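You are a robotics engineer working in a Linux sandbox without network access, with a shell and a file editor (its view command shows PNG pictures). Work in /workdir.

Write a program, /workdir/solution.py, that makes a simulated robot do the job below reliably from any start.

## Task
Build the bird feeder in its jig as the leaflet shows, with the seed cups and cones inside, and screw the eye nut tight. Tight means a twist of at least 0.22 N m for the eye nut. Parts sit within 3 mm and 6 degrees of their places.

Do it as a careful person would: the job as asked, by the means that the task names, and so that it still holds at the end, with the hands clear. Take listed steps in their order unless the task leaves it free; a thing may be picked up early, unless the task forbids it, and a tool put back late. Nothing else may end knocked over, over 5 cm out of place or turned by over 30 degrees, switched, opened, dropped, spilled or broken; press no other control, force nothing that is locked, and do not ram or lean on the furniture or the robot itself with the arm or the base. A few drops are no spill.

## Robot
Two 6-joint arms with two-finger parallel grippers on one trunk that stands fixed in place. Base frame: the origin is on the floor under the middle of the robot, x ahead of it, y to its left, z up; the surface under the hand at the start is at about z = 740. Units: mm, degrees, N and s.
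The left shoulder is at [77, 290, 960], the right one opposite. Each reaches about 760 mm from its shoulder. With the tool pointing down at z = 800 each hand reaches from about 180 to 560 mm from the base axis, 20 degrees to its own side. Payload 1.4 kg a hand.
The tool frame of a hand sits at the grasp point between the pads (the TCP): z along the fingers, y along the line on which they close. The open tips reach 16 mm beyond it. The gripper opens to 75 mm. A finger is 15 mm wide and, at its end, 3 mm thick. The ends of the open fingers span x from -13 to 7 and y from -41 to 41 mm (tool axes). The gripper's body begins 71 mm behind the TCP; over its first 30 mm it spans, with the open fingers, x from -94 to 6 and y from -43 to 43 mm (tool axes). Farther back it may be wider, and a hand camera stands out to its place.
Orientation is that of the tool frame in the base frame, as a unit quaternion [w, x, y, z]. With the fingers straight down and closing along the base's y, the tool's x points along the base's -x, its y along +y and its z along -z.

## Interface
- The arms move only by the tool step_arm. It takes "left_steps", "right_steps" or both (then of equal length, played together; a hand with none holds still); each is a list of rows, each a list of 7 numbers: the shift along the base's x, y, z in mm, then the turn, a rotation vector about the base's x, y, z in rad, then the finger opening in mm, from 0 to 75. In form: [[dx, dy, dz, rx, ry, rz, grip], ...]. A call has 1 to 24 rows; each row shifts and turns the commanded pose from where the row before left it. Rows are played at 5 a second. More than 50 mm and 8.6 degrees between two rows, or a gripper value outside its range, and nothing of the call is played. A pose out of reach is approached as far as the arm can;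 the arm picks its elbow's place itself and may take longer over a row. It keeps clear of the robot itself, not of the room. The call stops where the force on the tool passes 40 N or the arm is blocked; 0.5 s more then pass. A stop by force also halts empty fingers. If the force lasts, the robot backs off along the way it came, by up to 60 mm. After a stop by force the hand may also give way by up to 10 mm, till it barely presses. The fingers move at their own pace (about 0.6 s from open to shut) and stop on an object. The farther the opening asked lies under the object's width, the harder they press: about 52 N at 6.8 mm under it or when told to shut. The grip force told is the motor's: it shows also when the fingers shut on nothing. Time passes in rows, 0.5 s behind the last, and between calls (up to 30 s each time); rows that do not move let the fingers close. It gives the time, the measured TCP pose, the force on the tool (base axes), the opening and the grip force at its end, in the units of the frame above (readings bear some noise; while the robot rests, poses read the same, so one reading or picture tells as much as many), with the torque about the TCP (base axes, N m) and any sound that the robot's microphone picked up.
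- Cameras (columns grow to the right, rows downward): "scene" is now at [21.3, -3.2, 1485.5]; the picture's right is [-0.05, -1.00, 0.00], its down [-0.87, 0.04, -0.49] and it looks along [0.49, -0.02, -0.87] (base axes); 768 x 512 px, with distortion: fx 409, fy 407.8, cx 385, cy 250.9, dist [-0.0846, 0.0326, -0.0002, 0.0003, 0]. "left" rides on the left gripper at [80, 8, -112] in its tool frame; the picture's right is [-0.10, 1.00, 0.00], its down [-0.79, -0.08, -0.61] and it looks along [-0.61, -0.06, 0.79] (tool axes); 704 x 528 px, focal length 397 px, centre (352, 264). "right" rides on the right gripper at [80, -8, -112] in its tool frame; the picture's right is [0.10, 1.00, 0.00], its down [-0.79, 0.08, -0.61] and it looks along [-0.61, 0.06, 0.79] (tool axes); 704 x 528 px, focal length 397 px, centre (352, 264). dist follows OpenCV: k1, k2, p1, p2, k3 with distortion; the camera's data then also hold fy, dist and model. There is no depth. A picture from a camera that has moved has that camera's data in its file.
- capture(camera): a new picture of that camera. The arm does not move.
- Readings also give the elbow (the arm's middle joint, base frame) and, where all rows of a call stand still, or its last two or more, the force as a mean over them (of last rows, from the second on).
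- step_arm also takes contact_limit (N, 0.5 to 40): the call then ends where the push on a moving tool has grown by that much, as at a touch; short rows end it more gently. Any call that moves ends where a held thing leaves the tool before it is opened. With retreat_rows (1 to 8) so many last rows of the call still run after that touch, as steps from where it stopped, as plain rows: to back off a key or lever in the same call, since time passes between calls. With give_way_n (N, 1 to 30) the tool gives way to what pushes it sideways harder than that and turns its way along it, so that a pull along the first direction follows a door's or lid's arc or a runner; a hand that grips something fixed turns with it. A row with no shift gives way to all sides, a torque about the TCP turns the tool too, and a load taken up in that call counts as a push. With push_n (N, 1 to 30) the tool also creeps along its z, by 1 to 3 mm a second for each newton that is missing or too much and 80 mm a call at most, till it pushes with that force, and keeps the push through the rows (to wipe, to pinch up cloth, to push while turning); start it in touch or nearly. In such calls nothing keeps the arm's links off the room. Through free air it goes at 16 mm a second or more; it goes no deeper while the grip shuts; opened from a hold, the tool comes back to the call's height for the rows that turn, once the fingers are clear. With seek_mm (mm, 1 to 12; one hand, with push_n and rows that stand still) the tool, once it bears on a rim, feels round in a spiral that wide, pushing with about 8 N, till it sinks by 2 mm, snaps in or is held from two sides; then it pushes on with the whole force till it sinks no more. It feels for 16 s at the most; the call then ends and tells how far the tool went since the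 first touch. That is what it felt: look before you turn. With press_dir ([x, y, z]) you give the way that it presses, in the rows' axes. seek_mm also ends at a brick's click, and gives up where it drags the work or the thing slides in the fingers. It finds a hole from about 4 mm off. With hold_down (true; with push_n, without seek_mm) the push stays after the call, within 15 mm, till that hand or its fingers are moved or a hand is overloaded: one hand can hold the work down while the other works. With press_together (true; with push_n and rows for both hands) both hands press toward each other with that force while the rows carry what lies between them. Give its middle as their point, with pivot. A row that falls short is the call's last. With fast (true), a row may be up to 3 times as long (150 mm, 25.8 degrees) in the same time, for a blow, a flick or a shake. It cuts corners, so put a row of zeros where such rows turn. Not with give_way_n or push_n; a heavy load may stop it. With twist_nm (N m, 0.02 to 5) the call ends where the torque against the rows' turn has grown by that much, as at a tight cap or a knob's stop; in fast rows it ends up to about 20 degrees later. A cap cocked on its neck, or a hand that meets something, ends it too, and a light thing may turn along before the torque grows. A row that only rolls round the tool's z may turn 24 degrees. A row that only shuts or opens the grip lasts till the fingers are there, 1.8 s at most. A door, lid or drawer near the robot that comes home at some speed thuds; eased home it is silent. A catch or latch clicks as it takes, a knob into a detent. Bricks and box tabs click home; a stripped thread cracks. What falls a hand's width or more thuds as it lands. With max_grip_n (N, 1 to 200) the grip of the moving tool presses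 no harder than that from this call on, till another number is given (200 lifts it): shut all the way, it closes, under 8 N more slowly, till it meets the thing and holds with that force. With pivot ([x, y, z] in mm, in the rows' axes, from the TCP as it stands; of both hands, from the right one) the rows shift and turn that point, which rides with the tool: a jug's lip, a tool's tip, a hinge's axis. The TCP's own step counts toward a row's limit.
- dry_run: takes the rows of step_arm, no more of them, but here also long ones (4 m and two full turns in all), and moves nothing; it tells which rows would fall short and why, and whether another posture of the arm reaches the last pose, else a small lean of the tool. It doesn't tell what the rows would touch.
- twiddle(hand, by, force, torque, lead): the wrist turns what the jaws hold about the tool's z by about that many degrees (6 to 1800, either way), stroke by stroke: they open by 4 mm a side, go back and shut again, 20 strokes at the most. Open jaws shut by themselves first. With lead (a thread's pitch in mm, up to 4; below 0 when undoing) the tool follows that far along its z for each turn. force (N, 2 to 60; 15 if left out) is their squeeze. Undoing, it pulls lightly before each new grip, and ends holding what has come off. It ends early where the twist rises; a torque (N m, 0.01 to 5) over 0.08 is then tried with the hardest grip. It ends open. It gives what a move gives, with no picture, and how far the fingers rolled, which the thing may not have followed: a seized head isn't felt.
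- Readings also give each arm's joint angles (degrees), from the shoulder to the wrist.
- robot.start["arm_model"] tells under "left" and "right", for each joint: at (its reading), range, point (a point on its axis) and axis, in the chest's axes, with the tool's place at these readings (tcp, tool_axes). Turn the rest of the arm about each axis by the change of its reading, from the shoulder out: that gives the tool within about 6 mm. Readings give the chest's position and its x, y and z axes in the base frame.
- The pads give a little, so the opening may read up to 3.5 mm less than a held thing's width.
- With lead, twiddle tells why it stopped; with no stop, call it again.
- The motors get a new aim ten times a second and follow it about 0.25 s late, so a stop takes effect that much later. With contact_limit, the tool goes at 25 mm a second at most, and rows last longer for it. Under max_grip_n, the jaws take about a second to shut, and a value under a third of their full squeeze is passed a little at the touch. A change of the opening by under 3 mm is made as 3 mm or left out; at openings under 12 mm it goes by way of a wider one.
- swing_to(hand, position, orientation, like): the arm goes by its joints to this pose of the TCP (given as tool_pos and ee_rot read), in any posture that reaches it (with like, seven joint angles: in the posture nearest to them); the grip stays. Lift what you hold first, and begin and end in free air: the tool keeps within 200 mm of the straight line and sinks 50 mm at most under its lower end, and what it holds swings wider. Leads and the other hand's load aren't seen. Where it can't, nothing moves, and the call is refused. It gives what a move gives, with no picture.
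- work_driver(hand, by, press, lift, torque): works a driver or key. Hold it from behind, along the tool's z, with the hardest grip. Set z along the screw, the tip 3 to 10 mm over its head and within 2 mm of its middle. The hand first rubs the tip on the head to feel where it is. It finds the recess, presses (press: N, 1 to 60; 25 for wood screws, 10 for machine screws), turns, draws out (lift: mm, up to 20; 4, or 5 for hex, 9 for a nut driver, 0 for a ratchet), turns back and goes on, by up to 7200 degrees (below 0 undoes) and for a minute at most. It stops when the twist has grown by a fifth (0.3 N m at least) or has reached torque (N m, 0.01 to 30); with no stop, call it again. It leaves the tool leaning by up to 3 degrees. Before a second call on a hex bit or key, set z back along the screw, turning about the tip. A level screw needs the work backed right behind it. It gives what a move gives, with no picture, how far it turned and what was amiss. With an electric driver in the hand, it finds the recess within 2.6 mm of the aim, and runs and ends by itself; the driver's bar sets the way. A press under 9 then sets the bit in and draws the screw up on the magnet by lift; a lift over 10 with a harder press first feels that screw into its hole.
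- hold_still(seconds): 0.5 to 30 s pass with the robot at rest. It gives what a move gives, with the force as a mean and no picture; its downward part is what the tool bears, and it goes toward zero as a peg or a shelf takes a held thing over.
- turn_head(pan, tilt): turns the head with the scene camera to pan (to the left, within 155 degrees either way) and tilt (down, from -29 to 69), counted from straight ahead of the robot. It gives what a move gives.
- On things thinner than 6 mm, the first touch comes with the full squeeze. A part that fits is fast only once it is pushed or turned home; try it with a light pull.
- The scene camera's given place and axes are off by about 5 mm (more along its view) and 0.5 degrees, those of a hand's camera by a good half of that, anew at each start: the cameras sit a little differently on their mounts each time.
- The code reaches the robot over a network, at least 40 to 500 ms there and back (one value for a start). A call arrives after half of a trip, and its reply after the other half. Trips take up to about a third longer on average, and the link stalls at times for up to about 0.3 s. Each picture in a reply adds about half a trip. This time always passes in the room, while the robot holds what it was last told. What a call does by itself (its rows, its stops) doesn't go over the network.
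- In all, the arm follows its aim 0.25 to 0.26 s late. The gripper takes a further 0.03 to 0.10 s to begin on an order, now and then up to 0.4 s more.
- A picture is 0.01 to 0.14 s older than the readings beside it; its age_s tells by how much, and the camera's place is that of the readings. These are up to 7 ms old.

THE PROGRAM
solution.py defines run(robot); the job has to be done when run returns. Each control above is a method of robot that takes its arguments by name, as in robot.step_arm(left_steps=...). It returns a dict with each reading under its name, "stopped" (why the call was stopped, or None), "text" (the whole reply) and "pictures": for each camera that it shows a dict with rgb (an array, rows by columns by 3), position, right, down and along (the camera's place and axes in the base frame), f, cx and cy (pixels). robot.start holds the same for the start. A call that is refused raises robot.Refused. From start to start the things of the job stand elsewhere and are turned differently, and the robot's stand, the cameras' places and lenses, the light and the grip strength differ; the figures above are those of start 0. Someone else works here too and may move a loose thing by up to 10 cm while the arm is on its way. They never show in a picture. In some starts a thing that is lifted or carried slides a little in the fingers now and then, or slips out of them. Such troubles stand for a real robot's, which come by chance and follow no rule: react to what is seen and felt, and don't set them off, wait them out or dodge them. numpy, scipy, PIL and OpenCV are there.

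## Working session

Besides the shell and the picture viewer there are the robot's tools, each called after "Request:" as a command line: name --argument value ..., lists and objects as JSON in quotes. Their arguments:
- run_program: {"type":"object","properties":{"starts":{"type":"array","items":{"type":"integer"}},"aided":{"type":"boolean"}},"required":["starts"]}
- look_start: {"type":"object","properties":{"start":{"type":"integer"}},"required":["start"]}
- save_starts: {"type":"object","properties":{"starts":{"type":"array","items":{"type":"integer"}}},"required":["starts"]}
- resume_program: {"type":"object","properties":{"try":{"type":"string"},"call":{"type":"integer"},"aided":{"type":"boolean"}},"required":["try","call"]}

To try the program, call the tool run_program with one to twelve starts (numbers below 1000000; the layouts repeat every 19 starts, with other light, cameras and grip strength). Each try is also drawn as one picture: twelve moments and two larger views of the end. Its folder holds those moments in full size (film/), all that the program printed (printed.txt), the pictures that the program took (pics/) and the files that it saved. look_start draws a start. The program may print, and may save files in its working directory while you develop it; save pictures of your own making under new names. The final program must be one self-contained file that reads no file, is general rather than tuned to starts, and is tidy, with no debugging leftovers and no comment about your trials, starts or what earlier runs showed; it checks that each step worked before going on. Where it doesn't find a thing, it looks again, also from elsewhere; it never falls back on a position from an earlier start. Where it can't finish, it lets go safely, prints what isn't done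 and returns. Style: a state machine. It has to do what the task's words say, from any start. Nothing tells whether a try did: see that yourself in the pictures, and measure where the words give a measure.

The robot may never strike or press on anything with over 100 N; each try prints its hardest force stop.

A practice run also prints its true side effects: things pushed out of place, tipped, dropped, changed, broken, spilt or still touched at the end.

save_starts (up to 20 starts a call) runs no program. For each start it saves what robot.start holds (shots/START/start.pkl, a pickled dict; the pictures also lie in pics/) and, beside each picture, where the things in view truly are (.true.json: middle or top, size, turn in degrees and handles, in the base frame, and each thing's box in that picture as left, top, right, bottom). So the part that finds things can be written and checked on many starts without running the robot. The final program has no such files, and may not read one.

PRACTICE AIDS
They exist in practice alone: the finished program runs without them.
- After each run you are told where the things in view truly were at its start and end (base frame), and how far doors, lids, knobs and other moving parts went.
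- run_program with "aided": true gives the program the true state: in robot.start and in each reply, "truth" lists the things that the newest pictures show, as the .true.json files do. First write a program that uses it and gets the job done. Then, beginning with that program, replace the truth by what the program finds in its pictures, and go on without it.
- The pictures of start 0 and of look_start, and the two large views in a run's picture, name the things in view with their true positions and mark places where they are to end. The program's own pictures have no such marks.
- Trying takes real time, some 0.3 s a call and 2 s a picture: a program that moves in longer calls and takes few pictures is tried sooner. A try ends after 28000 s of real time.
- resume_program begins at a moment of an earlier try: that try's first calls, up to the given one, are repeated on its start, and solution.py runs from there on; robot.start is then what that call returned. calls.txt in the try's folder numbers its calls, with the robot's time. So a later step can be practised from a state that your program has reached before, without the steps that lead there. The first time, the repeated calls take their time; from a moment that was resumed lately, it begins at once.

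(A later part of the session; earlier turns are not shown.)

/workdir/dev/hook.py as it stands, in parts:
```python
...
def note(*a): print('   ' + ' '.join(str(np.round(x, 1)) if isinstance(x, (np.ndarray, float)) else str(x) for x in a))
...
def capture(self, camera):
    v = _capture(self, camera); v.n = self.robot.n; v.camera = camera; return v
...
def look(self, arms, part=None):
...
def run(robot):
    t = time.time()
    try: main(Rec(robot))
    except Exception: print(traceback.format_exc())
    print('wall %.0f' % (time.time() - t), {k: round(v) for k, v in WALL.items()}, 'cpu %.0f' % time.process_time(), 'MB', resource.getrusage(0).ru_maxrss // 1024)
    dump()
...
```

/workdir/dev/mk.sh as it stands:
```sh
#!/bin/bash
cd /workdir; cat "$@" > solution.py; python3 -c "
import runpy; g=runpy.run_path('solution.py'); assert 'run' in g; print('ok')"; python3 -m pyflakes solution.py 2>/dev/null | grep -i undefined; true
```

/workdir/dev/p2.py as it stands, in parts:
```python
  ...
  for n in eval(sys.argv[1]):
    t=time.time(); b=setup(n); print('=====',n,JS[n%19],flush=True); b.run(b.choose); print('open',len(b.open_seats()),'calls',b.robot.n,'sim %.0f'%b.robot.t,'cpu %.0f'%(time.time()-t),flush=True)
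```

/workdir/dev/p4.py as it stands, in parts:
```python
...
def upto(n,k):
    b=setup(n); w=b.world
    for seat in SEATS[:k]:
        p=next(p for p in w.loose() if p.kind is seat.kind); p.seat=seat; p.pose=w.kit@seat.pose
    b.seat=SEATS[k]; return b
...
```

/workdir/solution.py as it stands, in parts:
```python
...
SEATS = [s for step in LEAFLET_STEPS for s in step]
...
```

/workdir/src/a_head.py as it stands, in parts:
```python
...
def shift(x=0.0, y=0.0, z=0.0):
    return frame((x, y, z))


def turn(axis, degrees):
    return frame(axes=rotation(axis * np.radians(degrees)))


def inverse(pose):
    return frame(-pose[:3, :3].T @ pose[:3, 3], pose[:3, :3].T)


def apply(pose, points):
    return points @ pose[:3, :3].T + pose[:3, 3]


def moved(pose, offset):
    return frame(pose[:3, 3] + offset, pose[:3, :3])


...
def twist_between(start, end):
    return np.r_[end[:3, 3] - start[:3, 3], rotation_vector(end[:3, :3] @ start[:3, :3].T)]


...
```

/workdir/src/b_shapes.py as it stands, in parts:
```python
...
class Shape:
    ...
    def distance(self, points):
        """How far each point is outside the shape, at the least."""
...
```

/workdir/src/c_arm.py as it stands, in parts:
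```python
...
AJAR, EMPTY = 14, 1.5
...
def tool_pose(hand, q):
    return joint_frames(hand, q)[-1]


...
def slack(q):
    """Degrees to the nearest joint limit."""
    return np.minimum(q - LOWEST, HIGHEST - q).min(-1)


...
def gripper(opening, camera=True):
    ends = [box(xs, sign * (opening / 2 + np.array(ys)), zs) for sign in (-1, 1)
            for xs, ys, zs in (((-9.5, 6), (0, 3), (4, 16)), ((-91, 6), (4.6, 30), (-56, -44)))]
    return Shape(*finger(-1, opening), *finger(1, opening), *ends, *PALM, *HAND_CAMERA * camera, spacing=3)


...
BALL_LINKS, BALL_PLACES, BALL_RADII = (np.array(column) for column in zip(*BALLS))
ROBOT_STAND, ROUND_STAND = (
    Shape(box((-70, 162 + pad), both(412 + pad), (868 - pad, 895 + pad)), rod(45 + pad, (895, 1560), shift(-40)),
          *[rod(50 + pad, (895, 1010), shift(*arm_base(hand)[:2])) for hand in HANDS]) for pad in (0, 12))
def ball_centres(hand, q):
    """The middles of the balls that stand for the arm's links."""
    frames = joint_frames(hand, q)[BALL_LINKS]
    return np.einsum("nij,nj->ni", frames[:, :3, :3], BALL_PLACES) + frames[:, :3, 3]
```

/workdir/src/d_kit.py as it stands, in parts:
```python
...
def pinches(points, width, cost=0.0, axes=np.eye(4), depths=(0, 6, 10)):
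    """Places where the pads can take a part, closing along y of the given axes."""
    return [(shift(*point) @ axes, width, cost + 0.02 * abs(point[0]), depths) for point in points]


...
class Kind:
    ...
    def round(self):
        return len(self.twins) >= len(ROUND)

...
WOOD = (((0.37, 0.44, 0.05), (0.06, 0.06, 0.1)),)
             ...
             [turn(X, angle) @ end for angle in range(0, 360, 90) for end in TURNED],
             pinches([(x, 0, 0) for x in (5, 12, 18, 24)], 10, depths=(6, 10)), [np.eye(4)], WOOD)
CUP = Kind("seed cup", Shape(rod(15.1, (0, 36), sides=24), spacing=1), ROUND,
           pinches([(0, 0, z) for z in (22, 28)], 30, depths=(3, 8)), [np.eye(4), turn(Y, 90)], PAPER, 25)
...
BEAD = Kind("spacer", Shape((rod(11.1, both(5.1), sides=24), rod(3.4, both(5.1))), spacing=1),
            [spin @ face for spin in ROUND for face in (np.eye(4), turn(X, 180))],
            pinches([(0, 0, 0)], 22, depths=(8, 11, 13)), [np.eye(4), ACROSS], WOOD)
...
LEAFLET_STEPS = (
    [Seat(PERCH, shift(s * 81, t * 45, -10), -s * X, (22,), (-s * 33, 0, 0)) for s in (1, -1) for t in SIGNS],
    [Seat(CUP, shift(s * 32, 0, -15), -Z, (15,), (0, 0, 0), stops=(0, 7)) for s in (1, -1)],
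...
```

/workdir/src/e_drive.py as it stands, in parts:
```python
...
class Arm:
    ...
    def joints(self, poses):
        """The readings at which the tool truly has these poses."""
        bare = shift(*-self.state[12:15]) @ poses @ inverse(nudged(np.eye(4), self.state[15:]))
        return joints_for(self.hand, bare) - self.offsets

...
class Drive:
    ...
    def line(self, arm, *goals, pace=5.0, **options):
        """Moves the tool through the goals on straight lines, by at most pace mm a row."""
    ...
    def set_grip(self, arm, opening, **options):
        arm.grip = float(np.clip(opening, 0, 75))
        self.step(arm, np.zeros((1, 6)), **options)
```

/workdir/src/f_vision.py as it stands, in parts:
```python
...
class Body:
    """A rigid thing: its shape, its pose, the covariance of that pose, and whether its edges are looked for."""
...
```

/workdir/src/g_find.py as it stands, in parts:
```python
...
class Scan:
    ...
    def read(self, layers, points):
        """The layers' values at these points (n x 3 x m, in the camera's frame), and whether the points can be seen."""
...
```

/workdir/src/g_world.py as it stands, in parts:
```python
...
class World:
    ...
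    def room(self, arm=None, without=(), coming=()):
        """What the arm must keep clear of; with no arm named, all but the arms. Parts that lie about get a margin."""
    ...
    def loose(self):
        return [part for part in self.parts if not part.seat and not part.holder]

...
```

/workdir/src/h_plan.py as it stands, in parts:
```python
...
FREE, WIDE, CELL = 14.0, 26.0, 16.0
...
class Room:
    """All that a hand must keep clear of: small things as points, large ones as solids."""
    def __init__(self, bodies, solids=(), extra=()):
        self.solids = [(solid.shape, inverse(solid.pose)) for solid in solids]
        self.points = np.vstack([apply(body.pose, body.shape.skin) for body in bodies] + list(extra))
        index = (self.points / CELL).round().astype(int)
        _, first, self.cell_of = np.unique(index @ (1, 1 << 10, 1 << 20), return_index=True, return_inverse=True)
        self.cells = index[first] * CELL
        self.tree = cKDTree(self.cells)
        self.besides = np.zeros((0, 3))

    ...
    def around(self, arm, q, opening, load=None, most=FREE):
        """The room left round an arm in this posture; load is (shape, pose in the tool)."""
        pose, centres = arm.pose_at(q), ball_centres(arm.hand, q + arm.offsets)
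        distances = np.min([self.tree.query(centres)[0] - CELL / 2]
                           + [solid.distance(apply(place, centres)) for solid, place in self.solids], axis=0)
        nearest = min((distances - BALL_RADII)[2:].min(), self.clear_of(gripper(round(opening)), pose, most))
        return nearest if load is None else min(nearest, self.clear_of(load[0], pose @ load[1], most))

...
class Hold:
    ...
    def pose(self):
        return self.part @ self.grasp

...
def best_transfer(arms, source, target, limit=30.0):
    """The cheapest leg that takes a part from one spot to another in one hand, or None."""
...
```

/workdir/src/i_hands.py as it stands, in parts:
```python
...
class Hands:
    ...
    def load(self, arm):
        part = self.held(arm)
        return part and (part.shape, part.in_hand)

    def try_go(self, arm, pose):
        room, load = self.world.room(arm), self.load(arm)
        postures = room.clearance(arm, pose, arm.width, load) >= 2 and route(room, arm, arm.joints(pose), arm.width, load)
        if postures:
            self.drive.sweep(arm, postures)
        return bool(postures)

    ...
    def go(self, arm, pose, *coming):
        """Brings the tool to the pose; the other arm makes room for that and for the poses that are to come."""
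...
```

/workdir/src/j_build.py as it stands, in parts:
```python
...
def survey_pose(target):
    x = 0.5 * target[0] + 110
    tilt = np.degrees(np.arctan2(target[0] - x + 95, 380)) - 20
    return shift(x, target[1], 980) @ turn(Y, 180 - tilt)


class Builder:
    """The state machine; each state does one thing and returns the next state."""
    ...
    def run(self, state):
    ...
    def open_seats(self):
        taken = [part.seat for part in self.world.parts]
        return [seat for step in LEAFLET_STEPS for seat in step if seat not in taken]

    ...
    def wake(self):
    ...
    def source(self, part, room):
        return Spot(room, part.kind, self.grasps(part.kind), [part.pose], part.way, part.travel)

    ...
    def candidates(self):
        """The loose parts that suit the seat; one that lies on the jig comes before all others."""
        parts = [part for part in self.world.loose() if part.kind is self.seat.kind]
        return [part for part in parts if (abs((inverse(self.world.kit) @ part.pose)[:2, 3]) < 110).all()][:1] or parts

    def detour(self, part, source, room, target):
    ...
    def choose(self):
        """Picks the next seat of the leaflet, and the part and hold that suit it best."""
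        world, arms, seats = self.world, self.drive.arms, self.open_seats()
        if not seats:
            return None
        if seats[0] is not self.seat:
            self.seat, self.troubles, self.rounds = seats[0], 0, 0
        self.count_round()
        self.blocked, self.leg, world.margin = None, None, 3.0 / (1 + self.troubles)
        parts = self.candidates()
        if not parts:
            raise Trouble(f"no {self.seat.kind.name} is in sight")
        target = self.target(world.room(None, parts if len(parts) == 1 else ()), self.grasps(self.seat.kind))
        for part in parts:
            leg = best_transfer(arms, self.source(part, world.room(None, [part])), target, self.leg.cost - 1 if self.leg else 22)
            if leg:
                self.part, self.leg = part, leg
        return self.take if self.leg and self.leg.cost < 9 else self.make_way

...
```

```bash
cd /workdir && cat > /tmp/q.py <<'E'
import sys; sys.argv=sys.argv[:1]
exec(open('/workdir/dev/p4.py').read())
b=upto(13,0); w=b.world; room=w.room(None,w.loose()); seat=SEATS[0]
arm=b.drive.arms[1]
for px,lean in ((5,30),(5,35),(12,35),(12,40)):
    T=w.kit@seat.pose@shift(px)@turn(Y,180-lean)@shift(.5,0,-10); q=arm.joints(T)
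    c=ball_centres(arm.hand,q); d=room.tree.query(c)[0]-8-BALL_RADII
    P=apply(inverse(T),room.points); g=gripper(14); D=g.distance(P); k=D.argmin()
    print(px,lean,'balls',d.round(),'hand %.1f'%D[k],'tool',P[k],'kit',apply(inverse(w.kit),room.points[k]))
import glob
for d in sorted(glob.glob('runs/01[5-9]*')):
    try: L=pickle.load(open(d+'/log.pkl','rb'))
    except Exception as e: continue
    if not L.get('looks'): continue
    l=L['looks'][-1]
    try: print(d,l['kit'][:3,3],{h:(a[4][12:15],a[4][:6]) for h,a in l['arms'].items()})
    except Exception as e: pass
E
export OMP_NUM_THREADS=1; python3 /tmp/q.py; cat shots/13/pics/*scene*.true.json | head -c 1200; ls shots; ls survey
```

```text
5 30 balls [274. 256. 248. 234. 257. 218. 179. 141. 105.  72.  45.  10.  37.   4.] hand 2.5 tool [  8.27 -13.41  -6.61] kit [ 70.1  -58.41   0.  ]
5 35 balls [282. 270. 268. 252. 271. 231. 191. 151. 113.  75.  41.   3.  21.  -6.] hand 1.0 tool [  6.79 -13.41  -7.31] kit [ 70.1  -58.41   0.  ]
12 35 balls [279. 265. 262. 246. 265. 225. 186. 147. 109.  73.  40.   4.  28.  -2.] hand 6.7 tool [ 12.52 -19.4  -11.33] kit [ 70.1 -64.4   0. ]
12 40 balls [285. 276. 277. 261. 275. 235. 194. 154. 114.  75.  38.  -1.  12. -10.] hand 4.8 tool [ 10.61 -19.4  -12.38] kit [ 70.1 -64.4   0. ]
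runs/015_start41 [457.86 -21.84 778.  ] {'left': (array([21.71, -1.06, -1.12]), array([-0.98, -0.32,  0.44,  2.81,  0.17,  0.96])), 'right': (array([17.04,  2.45, -1.02]), array([ 0.49,  0.08,  0.29,  0.55,  2.02, -1.37]))}
runs/017_start41 [457.85 -21.84 778.  ] {'left': (array([21.58,  1.69, -1.16]), array([-0.49, -0.18,  0.17,  2.6 , -0.61,  1.44])), 'right': (array([16.88,  1.47,  0.39]), array([ 0.91, -0.27,  0.63, -0.18,  1.04, -0.93]))}
runs/017_start45 [386.14 -23.07 778.  ] {'left': (array([-12.09,  -0.41,   0.65]), array([ 1.37,  0.21, -0.52, -0.27,  3.88,  1.39])), 'right': (array([-0.79,  5.23,  0.18]), array([ 0.09, -0.11,  0.41,  1.45,  1.97,  1.09]))}
runs/019_start38 [441.27 -82.52 778.  ] {'left': (array([-10.56, -15.39,  -2.19]), array([ 0.49,  0.21, -1.16,  1.03,  4.58, -2.81])), 'right': (array([ -7.09, -10.24,  -0.31]), array([-0.16,  0.21, -0.28, -0.38, -0.64,  0.2 ]))}
runs/019_start50 [ 451.44 -131.74  778.  ] {'left': (array([-13.83,  -1.41,  -1.46]), array([-0.18,  0.27, -1.28, -2.85, -0.93,  2.64])), 'right': (array([ 2.38, -7.84, -1.56]), array([-0.33, -0.11,  0.04, -0.6 , -0.4 ,  0.85]))}
{"time_s": 0.0, "things": [{"name": "feeder gable", "centre": [535.0, -125.0, 811.0], "size": [144.0, 12.0, 125.0], "yaw": 0.0, "tilt": 0, "foot_top_z": [748.0, 873.0], "box": [471, 169, 490, 243]}, {"name": "feeder gable", "centre": [535.0, -175.0, 811.0], "size": [144.0, 12.0, 125.0], "yaw": 0.0, "tilt": 0, "foot_top_z": [748.0, 873.0], "box": [493, 172, 514, 247]}, {"name": "side rail", "centre": [535.0, -230.0, 771.0], "size": [188.0, 6.0, 26.0], "yaw": 0.0, "tilt": 0, "foot_top_z": [758.0, 784.0], "box": [519, 184, 526, 260]}, {"name": "side rail", "centre": [535.0, -280.0, 771.0], "size": [188.0, 6.0, 26.0], "yaw": 0.0, "tilt": 0, "foot_top_z": [758.0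, 784.0], "box": [540, 187, 550, 264]}, {"name": "ridge beam", "centre": [554.0, -356.0, 766.0], "size": [188.0, 14.0, 24.0], "yaw": 155.0, "tilt": 5, "foot_top_z": [746.0, 785.0], "box": [558, 193, 594, 256]}, {"name": "roof slat", "centre": [535.0, 167.0, 759.0], "size": [200.0, 32.0, 7.0], "yaw": 0.0, "tilt": 0, "foot_top_z": [756.0, 763.0], "box": [332, 164, 364, 236]}, {"name": "roof slat", "centre": [535.0, 227.0, 759.0], "size": [200.0, 32.0, 7.0], "yaw": 0.0, "tilt": 0, "foot_top_z": [756.0, 763.0], "box": [306, 221, 310,0
1
10
11
12
13
14
15
16
17
18
2
3
4
5
6
7
8
9
19
20
21
22
23
24
25
26
27
28
29
30
31
32
33
34
35
36
37
```

```bash
cd /workdir && python3 - <<'E'
import re
p='src/h_plan.py'; s=open(p).read()
s=s.replace("""        self.tree = cKDTree(self.cells)
""","""        self.tree = cKDTree(self.points, 40, balanced_tree=False, compact_nodes=False)
""")
s=s.replace("""        distances = np.min([self.tree.query(centres)[0] - CELL / 2]""","""        distances = np.min([self.tree.query(centres, distance_upper_bound=45 + most)[0]]""")
open(p,'w').write(s)
p='src/d_kit.py'; s=open(p).read()
s=s.replace("""             pinches([(x, 0, 0) for x in (5, 12, 18, 24)], 10, depths=(6, 10)), [np.eye(4)], WOOD)""",
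"""             pinches([(x, 0, 0) for x in (5, 12, 18, 24)], 10, depths=(6, 10))
             + pinches([(x, 0, 0) for x in (1, 8)], 10, 0.3, turn(Y, 5), (10,)), [np.eye(4)], WOOD)""")
s=s.replace("""-s * X, (22,), (-s * 33, 0, 0)) for""","""-s * X, (22,), (-s * 33, 0, 0), stops=(0, 8, 13)) for""")
open(p,'w').write(s)
E
cat > dev/p5.py <<'E'
# run the logic offline from seat k on, for m seats: python3 dev/p5.py "[(n,k,m)]"
import sys; _args=sys.argv[1]; sys.argv=sys.argv[:1]
exec(open('/workdir/dev/p4.py').read())
for n,k,m in eval(_args):
    t=time.time(); b=upto(n,k); print('=====',n,JS[n%19],k,flush=True); b.MOST_TROUBLES=1
    old=b.open_seats; b.open_seats=lambda:[s for s in old() if SEATS.index(s)<k+m]
    b.run(b.choose); print('open',len(b.open_seats()),'calls',b.robot.n,'sim %.0f'%b.robot.t,'cpu %.0f'%(time.time()-t),flush=True)
E
export OMP_NUM_THREADS=1; (timeout 550 python3 dev/p5.py "[(12,13,4),(12,16,1)]" > /tmp/a.txt 2>&1 &) ; timeout 500 python3 dev/p5.py "[(13,0,4),(5,0,4)]" 2>&1; cat /tmp/a.txt
```

```text
===== 13 (495, 25) 0
   == take perch [-128  142  -17] for 0 call 4 cost 8.5 right g [ 1.9  0.  -7.9] z [ 0.6 -0.  -0.8] [ 0.6 -0.  -0.8] stop 0 sl 33  1s
   -- fit perch [-128  142   12] for 0 call 12 cost 2.4 right g [ 1.9 -0.   7.9] z [ 0.6  0.  -0.8] [ 0.6 -0.  -0.8] stop 0 sl 33  0s
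A perch is in.
   == take perch [-128  184  -17] for 1 call 23 cost 6.6 left g [-0.4  0.  -8.4] z [ 0.5 -0.  -0.9] [ 0.5 -0.  -0.9] stop 0 sl 39  1s
   -- fit perch [-127  184   10] for 1 call 30 cost 2.8 left g [-0.4  0.   8.4] z [ 0.5 -0.  -0.9] [ 0.5 -0.  -0.9] stop 0 sl 39  0s
A perch is in.
   == take perch [-128  226  -17] for 2 call 41 cost 4.9 left g [ 8.9  0.  -9.2] z [ 0.3 -0.  -0.9] [ 0.3 -0.  -0.9] stop 0 sl 51  2s
   -- fit perch [-127  226   10] for 2 call 48 cost 1.9 left g [-8.9  0.   9.2] z [ 0.3 -0.  -0.9] [ 0.3 -0.  -0.9] stop 0 sl 51  0s
A perch is in.
   == take perch [-128  268  -17] for 3 call 59 cost 4.9 left g [8.9 0.  9.2] z [ 0.3 -0.  -0.9] [ 0.3 -0.  -0.9] stop 0 sl 61  1s
   -- fit perch [-127  268   10] for 3 call 66 cost 1.9 left g [-8.9 -0.   9.2] z [ 0.3 -0.  -0.9] [ 0.3 -0.  -0.9] stop 0 sl 61  0s
A perch is in.
open 0 calls 77 sim 189 cpu 9
===== 5 (395, 75) 0
Trouble: no way was found to take a perch.
Trouble: no way was found to take a perch.
open 4 calls 6 sim 9 cpu 56
===== 12 (445, -125) 13
   == take roof slat [ 40 202 -18] for 13 call 4 cost 7.9 right g [ -8.3  -0.  -10. ] z [ 0.6 -0.  -0.8] [-0.1  0.6 -0.8] stop 0.0 sl 12  5s
   -- fit roof slat [ 40 202  10] for 13 call 12 cost 5.1 right g [-8.3 -0.  10. ] z [ 0.6  0.  -0.8] [-0.1  0.6 -0.8] stop 0.0 sl 12  0s
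A roof slat is in.
   == take roof slat [ 40 262 -18] for 14 call 23 cost 13.3 right g [28.9 -0.  11.2] z [ 0.6 -0.  -0.8] [-0.1  0.6 -0.8] stop 6.2 sl 13  1s
   -- fit roof slat [ 40 262  10] for 14 call 32 cost 10.1 right g [-28.9   0.   11.2] z [ 0.6  0.  -0.8] [-0.1  0.6 -0.8] stop 6.2 sl 13  0s
   FAKE: out of reach [  9.23  43.64  53.79  86.76  48.33 -78.27]
   FAKE: out of reach [  9.23  43.64  53.79  86.76  48.33 -78.27]
A roof slat is in.
   == take roof slat [ 40 322 -18] for 15 call 41 cost 5.2 left g [40.1 -0.  14.1] z [ 0.2 -0.  -1. ] [ 0.4 -0.2 -0.9] stop 0.0 sl 33  12s
   -- fit roof slat [ 40 322  10] for 15 call 48 cost 2.6 left g [-40.1   0.   14.1] z [ 0.2 -0.  -1. ] [ 0.4 -0.2 -0.9] stop 0.0 sl 33  0s
A roof slat is in.
Trouble: no way was found to take a roof slat.
Trouble: no way was found to take a roof slat.
open 1 calls 61 sim 146 cpu 31
===== 12 (445, -125) 16
   == take roof slat [ 40 322 -18] for 16 call 4 cost 9.6 left g [ 37.6   0.  -14.3] z [ 0.  0. -1.] [ 0.4 -0.  -0.9] stop 6.2 sl 20  1s
   -- fit roof slat [ 40 322  10] for 16 call 11 cost 6.9 left g [-37.6   0.   14.3] z [ 0. -0. -1.] [ 0.4 -0.  -0.9] stop 6.2 sl 20  0s
A roof slat is in.
open 0 calls 20 sim 44 cpu 2
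```

```bash
cd /workdir && python3 - <<'E'
p='src/d_kit.py'; s=open(p).read()
s=s.replace("""             pinches([(x, 0, 0) for x in (5, 12, 18, 24)], 10, depths=(6, 10))
             + pinches([(x, 0, 0) for x in (1, 8)], 10, 0.3, turn(Y, 5), (10,)), [np.eye(4)], WOOD)""",
"""             pinches([(x, 0, 0) for x in (5, 12, 18, 24)], 10, depths=(6, 10, 14))
             + pinches([(x, 0, 0) for x in (1, 8)], 10, 0.3, turn(Y, 5), (10, 15)), [np.eye(4)], WOOD)""")
open(p,'w').write(s)
p='src/j_build.py'; s=open(p).read()
old=s[s.index("        for part in parts:\n            leg = best_transfer"):s.index("        return self.take if self.leg and self.leg.cost < 9")]
s=s.replace(old,"""        for part in parts:
            leg = best_transfer(arms, self.source(part, world.room(None, [part])), target, self.leg.cost - 5 if self.leg else 22)
            if leg:
                self.part, self.leg = part, leg
""")
s=s.replace('''        """The loose parts that suit the seat; one that lies on the jig comes before all others."""
        parts = [part for part in self.world.loose() if part.kind is self.seat.kind]
        return [part for part in parts if (abs((inverse(self.world.kit) @ part.pose)[:2, 3]) < 110).all()][:1] or parts
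''','''        """The loose parts that suit the seat, those near the jig first; one that lies on the jig is the only choice."""
        offsets = {part: abs((inverse(self.world.kit) @ part.pose)[:2, 3]).max()
                   for part in self.world.loose() if part.kind is self.seat.kind}
        parts = sorted(offsets, key=offsets.get)
        return parts[:1] if parts and offsets[parts[0]] < 110 else parts
''')
open(p,'w').write(s)
E
export OMP_NUM_THREADS=1; (timeout 550 python3 dev/p5.py "[(12,13,4),(13,13,4),(5,13,4),(4,13,4)]" > /tmp/a.txt 2>&1 &) ; timeout 500 python3 dev/p5.py "[(5,0,4),(9,0,4),(1,0,4),(7,0,4)]" 2>&1 | cut -c1-170; sleep 30;  cut -c1-170 /tmp/a.txt
```

```text
===== 5 (395, 75) 0
   == take perch [-128  142  -17] for 0 call 4 cost 22.7 left g [26.7  0.  13.7] z [-0.2  0.  -1. ] [-0.1 -0.2 -1. ] stop 0 sl 1 RELAY 11s
   -- set_down perch [-127  142   11] for 0 call 11 cost 19.7 left g [26.7  0.  13.7] z [-0.2 -0.  -1. ] [-0.1 -0.2 -1. ] stop 0 sl 1 RELAY 9s
   == take perch [-160 -150  -27] for 0 call 19 cost 17.1 right g [ 24.3  -0.  -14. ] z [-0.  0. -1.] [-0.  0. -1.] stop 0 sl 25 RELAY 15s
   -- set_down perch [-160 -150   46] for 0 call 27 cost 17.2 right g [24.3  0.  14. ] z [ 0.  0. -1.] [-0. -0. -1.] stop 0 sl 52 RELAY 9s
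   == take perch [-160 -150  -27] for 0 call 35 cost 17.1 right g [ 24.3  -0.  -14. ] z [-0.  0. -1.] [-0.  0. -1.] stop 0 sl 25 RELAY 13s
   -- set_down perch [-160 -150   46] for 0 call 42 cost 17.2 right g [24.3 -0.  14. ] z [ 0.  0. -1.] [ 0.  0. -1.] stop 0 sl 52 RELAY 9s
   == take perch [-160 -150  -27] for 0 call 50 cost 17.1 right g [ 24.3  -0.  -14. ] z [-0.  0. -1.] [-0.  0. -1.] stop 0 sl 25 RELAY 12s
   -- set_down perch [-160 -150   46] for 0 call 57 cost 17.2 right g [24.3  0.  14. ] z [ 0.  0. -1.] [ 0.  0. -1.] stop 0 sl 52 RELAY 7s
   == take perch [-160 -150  -27] for 0 call 65 cost 17.1 right g [ 24.3  -0.  -14. ] z [-0.  0. -1.] [-0.  0. -1.] stop 0 sl 25 RELAY 11s
   -- set_down perch [-160 -150   46] for 0 call 72 cost 17.2 right g [24.3  0.  14. ] z [ 0.  0. -1.] [ 0.  0. -1.] stop 0 sl 52 RELAY 8s
   == take perch [-160 -150  -27] for 0 call 80 cost 17.1 right g [ 24.3  -0.  -14. ] z [-0.  0. -1.] [-0.  0. -1.] stop 0 sl 25 RELAY 10s
   -- set_down perch [-160 -150   46] for 0 call 87 cost 17.2 right g [24.3  0.  14. ] z [ 0.  0. -1.] [-0. -0. -1.] stop 0 sl 52 RELAY 7s
   == take perch [-160 -150  -27] for 0 call 95 cost 17.1 right g [ 24.3  -0.  -14. ] z [-0.  0. -1.] [-0.  0. -1.] stop 0 sl 25 RELAY 10s
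   -- set_down perch [-160 -150   46] for 0 call 102 cost 17.2 right g [24.3  0.  14. ] z [ 0.  0. -1.] [-0. -0. -1.] stop 0 sl 52 RELAY 6s
   == take perch [-160 -150  -27] for 0 call 110 cost 17.1 right g [ 24.3  -0.  -14. ] z [-0. -0. -1.] [-0.  0. -1.] stop 0 sl 25 RELAY 10s
   -- set_down perch [-160 -150   46] for 0 call 117 cost 17.2 right g [24.3  0.  14. ] z [ 0.  0. -1.] [-0. -0. -1.] stop 0 sl 52 RELAY 7s
   == take perch [-160 -150  -27] for 0 call 125 cost 17.1 right g [ 24.3  -0.  -14. ] z [-0. -0. -1.] [-0.  0. -1.] stop 0 sl 25 RELAY 10s
   -- set_down perch [-160 -150   46] for 0 call 132 cost 17.2 right g [24.3  0.  14. ] z [ 0.  0. -1.] [-0. -0. -1.] stop 0 sl 52 RELAY 7s
   == take perch [-160 -150  -27] for 0 call 140 cost 17.1 right g [ 24.3  -0.  -14. ] z [-0. -0. -1.] [-0.  0. -1.] stop 0 sl 25 RELAY 10s
   -- set_down perch [-160 -150   46] for 0 call 147 cost 17.2 right g [24.3  0.  14. ] z [ 0.  0. -1.] [-0. -0. -1.] stop 0 sl 52 RELAY 7s
   == take perch [-160 -150  -27] for 0 call 155 cost 17.1 right g [ 24.3  -0.  -14. ] z [-0. -0. -1.] [-0.  0. -1.] stop 0 sl 25 RELAY 11s
   -- set_down perch [-160 -150   46] for 0 call 162 cost 17.2 right g [24.3  0.  14. ] z [ 0.  0. -1.] [-0. -0. -1.] stop 0 sl 52 RELAY 8s
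   == take perch [-160 -150  -27] for 0 call 170 cost 17.1 right g [ 24.3  -0.  -14. ] z [-0. -0. -1.] [-0.  0. -1.] stop 0 sl 25 RELAY 12s
   -- set_down perch [-160 -150   46] for 0 call 177 cost 17.2 right g [24.3  0.  14. ] z [ 0.  0. -1.] [-0. -0. -1.] stop 0 sl 52 RELAY 7s
   == take perch [-160 -150  -27] for 0 call 185 cost 17.1 right g [ 24.3  -0.  -14. ] z [-0. -0. -1.] [-0.  0. -1.] stop 0 sl 25 RELAY 10s
   -- set_down perch [-160 -150   46] for 0 call 192 cost 17.2 right g [24.3  0.  14. ] z [ 0.  0. -1.] [-0. -0. -1.] stop 0 sl 52 RELAY 7s
   == take perch [-160 -150  -27] for 0 call 200 cost 17.1 right g [ 24.3  -0.  -14. ] z [-0. -0. -1.] [-0.  0. -1.] stop 0 sl 25 RELAY 10s
   -- set_down perch [-160 -150   46] for 0 call 207 cost 17.2 right g [24.3  0.  14. ] z [ 0.  0. -1.] [-0. -0. -1.] stop 0 sl 52 RELAY 8s
   == take perch [-160 -150  -27] for 0 call 215 cost 17.1 right g [ 24.3  -0.  -14. ] z [-0. -0. -1.] [-0.  0. -1.] stop 0 sl 25 RELAY 12s
   -- set_down perch [-160 -150   46] for 0 call 222 cost 17.2 right g [24.3  0.  14. ] z [ 0.  0. -1.] [-0. -0. -1.] stop 0 sl 52 RELAY 8s
Trouble: the perch gets no nearer to its seat.
open 4 calls 230 sim 445 cpu 383
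===== 9 (445, -25) 0
   == take perch [-128  142  -17] for 0 call 4 cost 5.5 right g [ 7.5  0.  13.3] z [ 0.3  0.  -0.9] [ 0.3  0.  -0.9] stop 0 sl 38  2s
   -- fit perch [-128  142   43] for 0 call 11 cost 0.4 right g [ 7.5  0.  13.3] z [ 0.3  0.  -0.9] [ 0.3  0.  -0.9] stop 0 sl 38  0s
A perch is in.
   == take perch [-128  184  -17] for 1 call 22 cost 7.4 left g [ 17.3  -0.  -12.3] z [ 0.5 -0.  -0.9] [ 0.5 -0.  -0.9] stop 0 sl 39  3s
   -- fit perch [-128  184   89] for 1 call 29 cost 0.6 left g [17.3  0.  12.3] z [ 0.5 -0.  -0.9] [ 0.5 -0.  -0.9] stop 0 sl 39  0s
A perch is in.
   == take perch [-128  226  -17] for 2 call 40 cost 5.4 left g [14.1 -0.  13.8] z [ 0.2 -0.  -1. ] [ 0.2 -0.  -1. ] stop 0 sl 35  2s
   -- fit perch [-128  226   55] for 2 call 47 cost 0.7 left g [-14.1   0.   13.8] z [ 0.2 -0.  -1. ] [ 0.2 -0.  -1. ] stop 0 sl 35  0s
A perch is in.
   == take perch [-128  268  -17] for 3 call 58 cost 5.3 left g [14.1 -0.  13.8] z [ 0.2 -0.  -1. ] [ 0.2 -0.  -1. ] stop 0 sl 48  1s
   -- fit perch [-128  268   55] for 3 call 65 cost 0.6 left g [-14.1   0.   13.8] z [ 0.2 -0.  -1. ] [ 0.2 -0.  -1. ] stop 0 sl 48  0s
A perch is in.
open 0 calls 75 sim 193 cpu 11
===== 1 (495, -25) 0
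   == take perch [-128  142  -17] for 0 call 3 cost 4.8 right g [  5.3  -0.  -12.3] z [ 0.5 -0.  -0.9] [ 0.5 -0.  -0.9] stop 0 sl 35  1s
   -- fit perch [-128  142   11] for 0 call 11 cost 0.8 right g [ 5.3 -0.  12.3] z [ 0.5  0.  -0.9] [ 0.5 -0.  -0.9] stop 0 sl 35  0s
A perch is in.
   == take perch [-128  184  -17] for 1 call 22 cost 6.5 left g [  3.2  -0.  -10.9] z [ 0.6 -0.  -0.8] [ 0.6 -0.  -0.8] stop 0 sl 42  1s
   -- fit perch [-127  184   10] for 1 call 30 cost 1.7 left g [ 3.2 -0.  10.9] z [ 0.6 -0.  -0.8] [ 0.6 -0.  -0.8] stop 0 sl 42  0s
A perch is in.
   == take perch [-128  226  -17] for 2 call 41 cost 3.7 left g [26.1 -0.  13.8] z [ 0.2 -0.  -1. ] [ 0.2 -0.  -1. ] stop 0 sl 30  1s
   -- fit perch [-127  226   10] for 2 call 48 cost 0.1 left g [-26.1   0.   13.8] z [ 0.2 -0.  -1. ] [ 0.2 -0.  -1. ] stop 0 sl 30  0s
A perch is in.
   == take perch [-128  268  -17] for 3 call 59 cost 4.2 left g [26.1 -0.  13.8] z [ 0.2 -0.  -1. ] [ 0.2 -0.  -1. ] stop 0 sl 44  2s
   -- fit perch [-127  268   10] for 3 call 66 cost 0.8 left g [-26.1  -0.   13.8] z [ 0.2 -0.  -1. ] [ 0.2 -0.  -1. ] stop 0 sl 44  0s
A perch is in.
open 0 calls 77 sim 190 cpu 8
===== 7 (395, -25) 0
===== 12 (445, -125) 13
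   == take roof slat [ 40 202 -18] for 13 call 4 cost 7.9 right g [ -8.3  -0.  -10. ] z [ 0.6 -0.  -0.8] [-0.1  0.6 -0.8] stop 0.0 sl 12  5s
   -- fit roof slat [ 40 202  10] for 13 call 12 cost 5.1 right g [-8.3 -0.  10. ] z [ 0.6  0.  -0.8] [-0.1  0.6 -0.8] stop 0.0 sl 12  0s
A roof slat is in.
   == take roof slat [ 40 262 -18] for 14 call 23 cost 13.3 right g [28.9 -0.  11.2] z [ 0.6 -0.  -0.8] [-0.1  0.6 -0.8] stop 6.2 sl 13  1s
   -- fit roof slat [ 40 262  10] for 14 call 32 cost 10.1 right g [-28.9   0.   11.2] z [ 0.6  0.  -0.8] [-0.1  0.6 -0.8] stop 6.2 sl 13  0s
   FAKE: out of reach [  9.23  43.64  53.79  86.76  48.33 -78.27]
   FAKE: out of reach [  9.23  43.64  53.79  86.76  48.33 -78.27]
A roof slat is in.
   == take roof slat [ 40 322 -18] for 15 call 41 cost 5.2 left g [40.1 -0.  14.1] z [ 0.2 -0.  -1. ] [ 0.4 -0.2 -0.9] stop 0.0 sl 33  12s
   -- fit roof slat [ 40 322  10] for 15 call 48 cost 2.6 left g [-40.1   0.   14.1] z [ 0.2 -0.  -1. ] [ 0.4 -0.2 -0.9] stop 0.0 sl 33  0s
A roof slat is in.
Trouble: no way was found to take a roof slat.
Trouble: no way was found to take a roof slat.
open 1 calls 61 sim 146 cpu 32
===== 13 (495, 25) 13
   == take roof slat [ 40 142 -18] for 13 call 4 cost 9.1 left g [17.9  0.  14.1] z [ 0.2  0.  -1. ] [ 0.5 -0.9 -0.1] stop 0.0 sl 19 HANDOVER 4s
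   -- hand_over roof slat [ 38 142  67] for 13 call 11 cost 5.9 left g [17.9  0.  14.1] z [ 0.2  0.  -1. ] [ 0.5 -0.9 -0.1] stop 0.0 sl 19 HANDOVER 2s
   -- fit roof slat [-108   24  191] for 13 call 24 cost 3.2 right g [-10.4   0.   -3.5] z [ 0.8  0.6 -0.2] [-0.1  0.9 -0.3] stop 0.0 sl 13  0s
A roof slat is in.
   == take roof slat [ 40 202 -18] for 14 call 35 cost 15.1 left g [30.7 -0.   9.5] z [ 0.8 -0.  -0.6] [-0.1 -0.8 -0.6] stop 6.2 sl 17  0s
   -- fit roof slat [ 41 202   9] for 14 call 42 cost 11.4 left g [-30.7   0.    9.5] z [ 0.8 -0.  -0.6] [-0.1 -0.8 -0.6] stop 6.2 sl 17  0s
A roof slat is in.
   == take roof slat [ 40 262 -18] for 15 call 53 cost 4.9 left g [ 17.9  -0.  -14.1] z [ 0.2 -0.  -1. ] [ 0.4 -0.2 -0.9] stop 0.0 sl 42  5s
   -- fit roof slat [ 40 262  10] for 15 call 60 cost 2.8 left g [17.9  0.  14.1] z [ 0.2 -0.  -1. ] [ 0.4 -0.2 -0.9] stop 0.0 sl 42  0s
A roof slat is in.
   == take roof slat [ 40 322 -18] for 16 call 71 cost 8.6 left g [ -0.4   0.  -14.3] z [ 0.  0. -1.] [ 0.4 -0.  -0.9] stop 6.2 sl 37  1s
   -- fit roof slat [ 40 322  10] for 16 call 79 cost 6.7 left g [ 0.4  0.  14.3] z [ 0.  0. -1.] [ 0.4 -0.  -0.9] stop 6.2 sl 37  0s
A roof slat is in.
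open 0 calls 89 sim 226 cpu 17
===== 5 (395, 75) 13
   == take roof slat [ 40 322 -18] for 13 call 4 cost 5.2 left g [10.7 -0.   9.5] z [ 0.8 -0.  -0.6] [-0.2 -0.8 -0.6] stop 0.0 sl 18  3s
   -- fit roof slat [ 41 322   8] for 13 call 11 cost 1.8 left g [-10.7  -0.    9.5] z [ 0.8  0.  -0.6] [-0.2 -0.8 -0.6] stop 0.0 sl 18  0s
A roof slat is in.
   == take roof slat [ 40 202 -18] for 14 call 21 cost 11.5 left g [40.1 -0.  14.1] z [ 0.2 -0.  -1. ] [-0.2 -0.2 -1. ] stop 6.2 sl 7  1s
   -- fit roof slat [ 41 202   9] for 14 call 28 cost 8.9 left g [-40.1  -0.   14.1] z [ 0.2 -0.  -1. ] [-0.2 -0.2 -1. ] stop 6.2 sl 7  0s
   FAKE: out of reach [ 25.39  46.29  51.64  86.32  75.77 -63.87]
   FAKE: out of reach [ 25.84  48.01  51.09  86.99  75.71 -64.53]
   FAKE: out of reach [ 25.84  48.01  51.09  86.99  75.71 -64.53]
A roof slat is in.
   == take roof slat [ 40 262 -18] for 15 call 38 cost 4.9 left g [ 17.9  -0.  -14.1] z [ 0.2 -0.  -1. ] [ 0.4 -0.2 -0.9] stop 0.0 sl 53  11s
   -- fit roof slat [ 40 262   9] for 15 call 45 cost 2.8 left g [17.9  0.  14.1] z [ 0.2  0.  -1. ] [ 0.4 -0.2 -0.9] stop 0.0 sl 53  0s
A roof slat is in.
Trouble: no way was found to take a roof slat.
Trouble: no way was found to take a roof slat.
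open 1 calls 59 sim 143 cpu 37
===== 4 (495, -125) 13
   == take roof slat [ 40 142 -18] for 13 call 4 cost 16.0 left g [31.2  0.  12.6] z [ 0.5  0.  -0.9] [ 0.7 -0.7 -0.2] stop 0.0 sl 19 HANDOVER 7s
   -- hand_over roof slat [ 39 143  66] for 13 call 11 cost 10.7 left g [31.2  0.  12.6] z [ 0.5  0.  -0.9] [ 0.7 -0.7 -0.2] stop 0.0 sl 19 HANDOVER 4s
   -- fit roof slat [-107  176  264] for 13 call 25 cost 8.2 right g [-7.8  0.  -1.9] z [ 0.8  0.6 -0.2] [-0.1  0.9 -0.3] stop 0.0 sl 12  0s
A roof slat is in.
   == take roof slat [ 40 202 -18] for 14 call 36 cost 20.0 right g [30.7 -0.   9.5] z [ 0.8 -0.  -0.6] [-0.1  0.8 -0.6] stop 6.2 sl 3  0s
   -- fit roof slat [ 40 202  10] for 14 call 45 cost 16.4 right g [-30.7  -0.    9.5] z [ 0.8  0.  -0.6] [-0.1  0.8 -0.6] stop 6.2 sl 3  0s
   FAKE: out of reach [  5.41  59.43  39.4   86.39  39.8  -81.3 ]
   FAKE: out of reach [  5.41  59.43  39.4   86.39  39.8  -81.3 ]
   FAKE: out of reach [  5.58  59.41  40.    86.42  40.41 -80.68]
A roof slat is in.
   == take roof slat [ 40 262 -18] for 15 call 55 cost 5.6 left g [40.1 -0.  14.1] z [ 0.2 -0.  -1. ] [ 0.4 -0.2 -0.9] stop 0.0 sl 14  3s
   -- fit roof slat [ 40 262  10] for 15 call 62 cost 3.0 left g [-40.1   0.   14.1] z [ 0.2 -0.  -1. ] [ 0.4 -0.2 -0.9] stop 0.0 sl 14  0s
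A roof slat is in.
   == take roof slat [ 40 322 -18] for 16 call 74 cost 12.7 left g [ 54.6   0.  -14.3] z [ 0.  0. -1.] [ 0.4 -0.  -0.9] stop 6.2 sl 14  1s
   -- fit roof slat [ 40 322  10] for 16 call 81 cost 7.1 left g [-54.6  -0.   14.3] z [ 0. -0. -1.] [ 0.4  0.  -0.9] stop 6.2 sl 14  0s
A roof slat is in.
open 0 calls 90 sim 217 cpu 20
```

```bash
cd /workdir && cat > /tmp/q.py <<'E'
import sys; sys.argv=sys.argv[:1]
exec(open('/workdir/dev/p4.py').read())
ROUND_STAND=ROBOT_STAND
for n in (5,7):
  b=upto(n,0); w=b.world; room=w.room(None,w.loose()); plate=Room([Body(BEAD.shape,shift(2000))],[w.stand]); rest=Room(w.fixtures,w.solids[:1])
  for k in (2,3):
    seat=SEATS[k]
    for arm in b.drive.arms:
      print(n,k,arm.hand)
      for px in (-5,-12,-24):
        row=[]
        for lean in (-20,-10,0,10,20,30,40,50):
            T=w.kit@seat.pose@shift(px)@turn(Y,180-lean)@shift(-.3,0,-14); T2=moved(T,-26*X)
            row.append('%d: %3.0f %3.0f s%2.0f'%(lean,rest.around(arm,arm.joints(T),14),plate.around(arm,arm.joints(T2),14,most=30),min(slack(arm.joints(T)),slack(arm.joints(T2)))))
        print('%4d'%px,' | '.join(row))
E
export OMP_NUM_THREADS=1; python3 /tmp/q.py; python3 - <<'E'
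import pickle
s=pickle.load(open('/workdir/shots/5/start.pkl','rb')); print(s.keys()); print(s['arm_model']['left'])
E
```

```text
5 2 left
  -5 -20:  -6  30 s19 | -10:  -6  30 s31 | 0:  -6  21 s43 | 10:   2  -1 s53 | 20:   4 -12 s45 | 30:   5  -2 s38 | 40:   5  -0 s32 | 50:   6 -17 s27
 -12 -20:  -6  30 s21 | -10:  -6  30 s32 | 0:  -5  14 s43 | 10:   6  -8 s51 | 20:   8 -13 s44 | 30:  10  -2 s37 | 40:  10  -0 s31 | 50:  11 -17 s27
 -24 -20:  -6  30 s23 | -10:  -6  23 s34 | 0:   5   2 s45 | 10:  12  -8 s49 | 20:  14 -13 s42 | 30:  14  -2 s36 | 40:  14  -0 s31 | 50:  14 -17 s27
5 2 right
  -5 -20:  -6  30 s11 | -10: -16  30 s24 | 0: -17  21 s36 | 10:   2  -1 s46 | 20:   4 -12 s56 | 30:   5  -2 s53 | 40:   5  -0 s46 | 50:   6 -17 s36
 -12 -20:  -6  30 s13 | -10: -23  30 s25 | 0: -16  14 s36 | 10:   6  -8 s46 | 20:   8 -13 s56 | 30:  10  -2 s52 | 40:  10  -0 s45 | 50:  11 -17 s35
 -24 -20:  -7  30 s15 | -10: -33  23 s27 | 0:  -9   2 s38 | 10:  12  -8 s47 | 20:  14 -13 s55 | 30:  14  -2 s51 | 40:  14  -0 s45 | 50:  14 -17 s35
5 3 left
  -5 -20:  -6  30 s26 | -10:  -6  30 s38 | 0: -14  21 s45 | 10:   2  -1 s35 | 20:   4 -12 s27 | 30:   5  -2 s19 | 40:   5  -0 s12 | 50:   6 -17 s 6
 -12 -20:  -6  30 s28 | -10: -10  30 s39 | 0: -14  14 s43 | 10:   6  -8 s34 | 20:   8 -13 s26 | 30:  10  -2 s18 | 40:  10  -0 s11 | 50:  11 -17 s 5
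 -24 -20:  -6  30 s29 | -10: -20  23 s41 | 0: -12   2 s40 | 10:  12  -8 s32 | 20:  14 -13 s24 | 30:  14  -2 s16 | 40:  14  -0 s10 | 50:  14 -17 s 5
5 3 right
  -5 -20:   2  22 s-33 | -10:  -4  30 s-13 | 0:  -6  21 s18 | 10:   2  -1 s30 | 20:   4 -12 s40 | 30:   5  -2 s49 | 40:   5  -0 s44 | 50:   6 -17 s34
 -12 -20:  -1  22 s-29 | -10:  -6  30 s-9 | 0:  -5  14 s19 | 10:   6  -8 s31 | 20:   8 -13 s41 | 30:  10  -2 s48 | 40:  10  -0 s44 | 50:  11 -17 s34
 -24 -20:  -1  23 s-23 | -10:  -6  23 s 7 | 0:   5   2 s22 | 10:  12  -8 s32 | 20:  14 -13 s41 | 30:  14  -2 s47 | 40:  14  -0 s44 | 50:  14 -17 s34
7 2 left
  -5 -20:  -6  30 s-0 | -10:  -6  30 s17 | 0:  -6  21 s29 | 10:   2  -1 s40 | 20:   4 -12 s49 | 30:   5  -2 s52 | 40:   5  -0 s45 | 50:   6 -17 s35
 -12 -20:  -6  30 s 3 | -10:  -6  30 s19 | 0:  -5  14 s30 | 10:   6  -8 s41 | 20:   8 -13 s50 | 30:  10  -2 s51 | 40:  10  -0 s45 | 50:  11 -17 s35
 -24 -20:  -6  30 s 7 | -10:  -6  23 s21 | 0:   5   2 s32 | 10:  12  -8 s42 | 20:  14 -13 s50 | 30:  14  -2 s49 | 40:  14  -0 s44 | 50:  14 -17 s34
7 2 right
  -5 -20:  -6  30 s23 | -10:  -8  30 s35 | 0: -16  21 s46 | 10:   2  -1 s44 | 20:   4 -12 s36 | 30:   5  -2 s29 | 40:   5  -0 s23 | 50:   6 -17 s18
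 -12 -20:  -6  30 s24 | -10: -15  30 s36 | 0: -16  14 s47 | 10:   6  -8 s43 | 20:   8 -13 s35 | 30:  10  -2 s28 | 40:  10  -0 s22 | 50:  11 -17 s17
 -24 -20:  -6  30 s26 | -10: -26  23 s37 | 0: -12   2 s48 | 10:  12  -8 s41 | 20:  14 -13 s33 | 30:  14  -2 s27 | 40:  14  -0 s21 | 50:  14 -17 s17
7 3 left
  -5 -20:  -6  30 s18 | -10: -13  30 s30 | 0: -17  21 s42 | 10:   2  -1 s52 | 20:   4 -12 s47 | 30:   5  -2 s40 | 40:   5  -0 s35 | 50:   6 -17 s30
 -12 -20:  -6  30 s20 | -10: -19  30 s31 | 0: -16  14 s42 | 10:   6  -8 s53 | 20:   8 -13 s46 | 30:  10  -2 s39 | 40:  10  -0 s34 | 50:  11 -17 s30
 -24 -20:  -6  30 s22 | -10: -30  23 s33 | 0: -10   2 s44 | 10:  12  -8 s51 | 20:  14 -13 s44 | 30:  14  -2 s38 | 40:  14  -0 s33 | 50:  14 -17 s29
7 3 right
  -5 -20:  -6  30 s13 | -10:  -6  30 s26 | 0:  -6  21 s37 | 10:   2  -1 s47 | 20:   4 -12 s57 | 30:   5  -2 s50 | 40:   5  -0 s45 | 50:   6 -17 s36
 -12 -20:  -6  30 s14 | -10:  -6  30 s27 | 0:  -5  14 s38 | 10:   6  -8 s48 | 20:   8 -13 s56 | 30:  10  -2 s50 | 40:  10  -0 s44 | 50:  11 -17 s35
 -24 -20:  -6  30 s17 | -10:  -6  23 s29 | 0:   5   2 s39 | 10:  12  -8 s49 | 20:  14 -13 s54 | 30:  14  -2 s48 | 40:  14  -0 s44 | 50:  14 -17 s35
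dict_keys(['stopped', 'text', 'time_s', 'left_tool_pos', 'left_ee_rot', 'left_wrist_force', 'left_moment', 'left_grip_width', 'left_grasp_force', 'left_joint angles', 'left_elbow', 'right_tool_pos', 'right_ee_rot', 'right_wrist_force', 'right_moment', 'right_grip_width', 'right_grasp_force', 'right_joint angles', 'right_elbow', 'chest position', 'chest axes', 'head pan, tilt', 'pictures', 'arm_model'])
{'at': [3.48, -2.09, 0.0, 95.94, 85.77, 90.4, 3.04], 'range': [[-148.0, 173.0], [-88.0, 118.0], [0.0, 0.0], [2.0, 175.0], [-88.0, 88.0], [2.0, 178.0], [-118.0, 118.0]], 'point': [[60.0, 300.0, -40.9], [80.0, 298.8, 0.0], [80.0, 298.8, 0.0], [70.4, 299.3, 263.8], [318.4, 284.3, 307.3], [358.3, 281.9, 233.5], [319.1, 284.5, 198.0]], 'axis': [[0.0, 0.0, -1.0], [0.0606, 0.9982, 0.0], [0.0, 0.0, 0.0], [0.0606, 0.9982, 0.0], [0.0606, 0.9982, 0.0], [0.9981, -0.0606, 0.0066], [-0.0071, -0.0065, 1.0]], 'slides': [False, False, False, False, False, False, False], 'tcp': [276.0, 285.7, 66.7], 'tool_axes': [[-0.9999, 0.0076, -0.007], [0.0075, 1.0, 0.0066], [0.0071, 0.0065, -1.0]]}
```

```bash
cd /workdir && ls survey/24 survey/24/pics survey/26/pics runs/017_start45 runs/017_start45/film; cat runs/017_start45/printed.txt | grep -v "look\|hover" | head -40
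```

```text
runs/017_start45:
calls.txt
film
film.png
log.pkl
pics
printed.txt
solution.py

runs/017_start45/film:
00_0s.png
01_6s.png
02_25s.png
03_43s.png
04_54s.png
05_68s.png
06_85s.png
07_100s.png
08_114s.png
09_130s.png
10_163s.png
11_183s.png

survey/24:
calls.txt
film
film.png
log.pkl
pics
printed.txt
solution.py

survey/24/pics:
000_left.json
000_left.png
000_right.json
000_right.png
000_scene.json
000_scene.png
004_scene.json
004_scene.png
006_left.json
006_left.png
008_left.json
008_left.png
010_left.json
010_left.png
014_right.json
014_right.png
016_right.json
016_right.png
019_right.json
019_right.png
022_left.json
022_left.png
025_left.json
025_left.png
029_right.json
029_right.png
031_right.json
031_right.png

survey/26/pics:
000_left.json
000_left.png
000_right.json
000_right.png
000_scene.json
000_scene.png
004_scene.json
004_scene.png
006_left.json
006_left.png
008_left.json
008_left.png
010_left.json
010_left.png
014_right.json
014_right.png
016_right.json
016_right.png
018_right.json
018_right.png
022_left.json
022_left.png
024_left.json
024_left.png
028_right.json
028_right.png
030_right.json
030_right.png
True [386.14 -23.07 778.  ]
ridge board 4.5 [324.51 449.26 755.42]
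cone 3.1 [ 264.58 -105.99  746.56]
cone 2.1 [ 198.79 -413.06  747.29]
ridge beam 5.0 [ 404.75 -428.12  761.26]
seed cup 3.3 [326.51 373.05 746.92]
seed cup 0.3 [529.92 -45.18 762.67]
eye nut 1.7 [548.29  22.69 774.68]
spacer 3.8 [ 270.29 -279.82  754.49]
   [30] OUT OF REACH
```

```bash
cd /workdir && cat > dev/x9.py <<'E'
def main(robot):
    b = Builder(robot); w = b.world; d = b.drive; h = b.hands
    b.wake()
    arm = d.arms[1]; h.set = None
    d.set_grip(arm, AJAR)
    print(w.kit[:3, 3])
    for x in (-110, 100):
        h.try_go(arm, survey_pose(apply(w.kit, np.array([x, -100, 0])))); w.look([arm])
    for y in (-50, -220):
        for lean in (-10, 0, 10, 20, 30, 40, 50):
            goal = shift(320, y, 782) @ turn(Y, 180 - lean)
            first = twist_between(tool_pose(arm.hand, arm.aim), goal)
            r = robot.dry_run(right_steps=[[*map(float, first), 14.0]] + [[-6.0, 0, 0, 0, 0, 0, 14.0]] * 23)
            print(y, lean, r['text'][:400].replace('\n', ' '))
    for lean, z in ((10, 792), (0, 786), (20, 790)):
        goal = shift(320, -50, 840) @ turn(Y, 180 - lean)
        h.go(arm, goal); w.look([arm])
        d.line(arm, moved(goal, (z - 840) * Z)); w.look([arm])
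        for k in range(14):
            try: d.line(arm, shift(314 - 6 * k, -50, z) @ turn(Y, 180 - lean), pace=2, contact_limit=12)
            except Trouble as t: print('T', t); print(robot.last['text'][:300]); break
            note(lean, (arm.pose[:3, 3] - w.kit[:3, 3] + (495, -25, 778)), 'read', tool_pose(arm.hand, arm.q)[:3, 3], 'err', twist_between(shift(314 - 6 * k, -50, z) @ turn(Y, 180 - lean), arm.pose) * [1, 1, 1, 57, 57, 57], arm.force)
        w.look([arm]); note('end', (arm.pose[:3, 3] - w.kit[:3, 3] + (495, -25, 778)), arm.pose[:3, 2])
        robot.capture(camera='scene')
        d.line(arm, moved(arm.pose, 50 * X), moved(arm.pose, 50 * X + 50 * Z))
E
dev/mk.sh src/*.py dev/hook.py dev/x9.py
```

```text
ok
```

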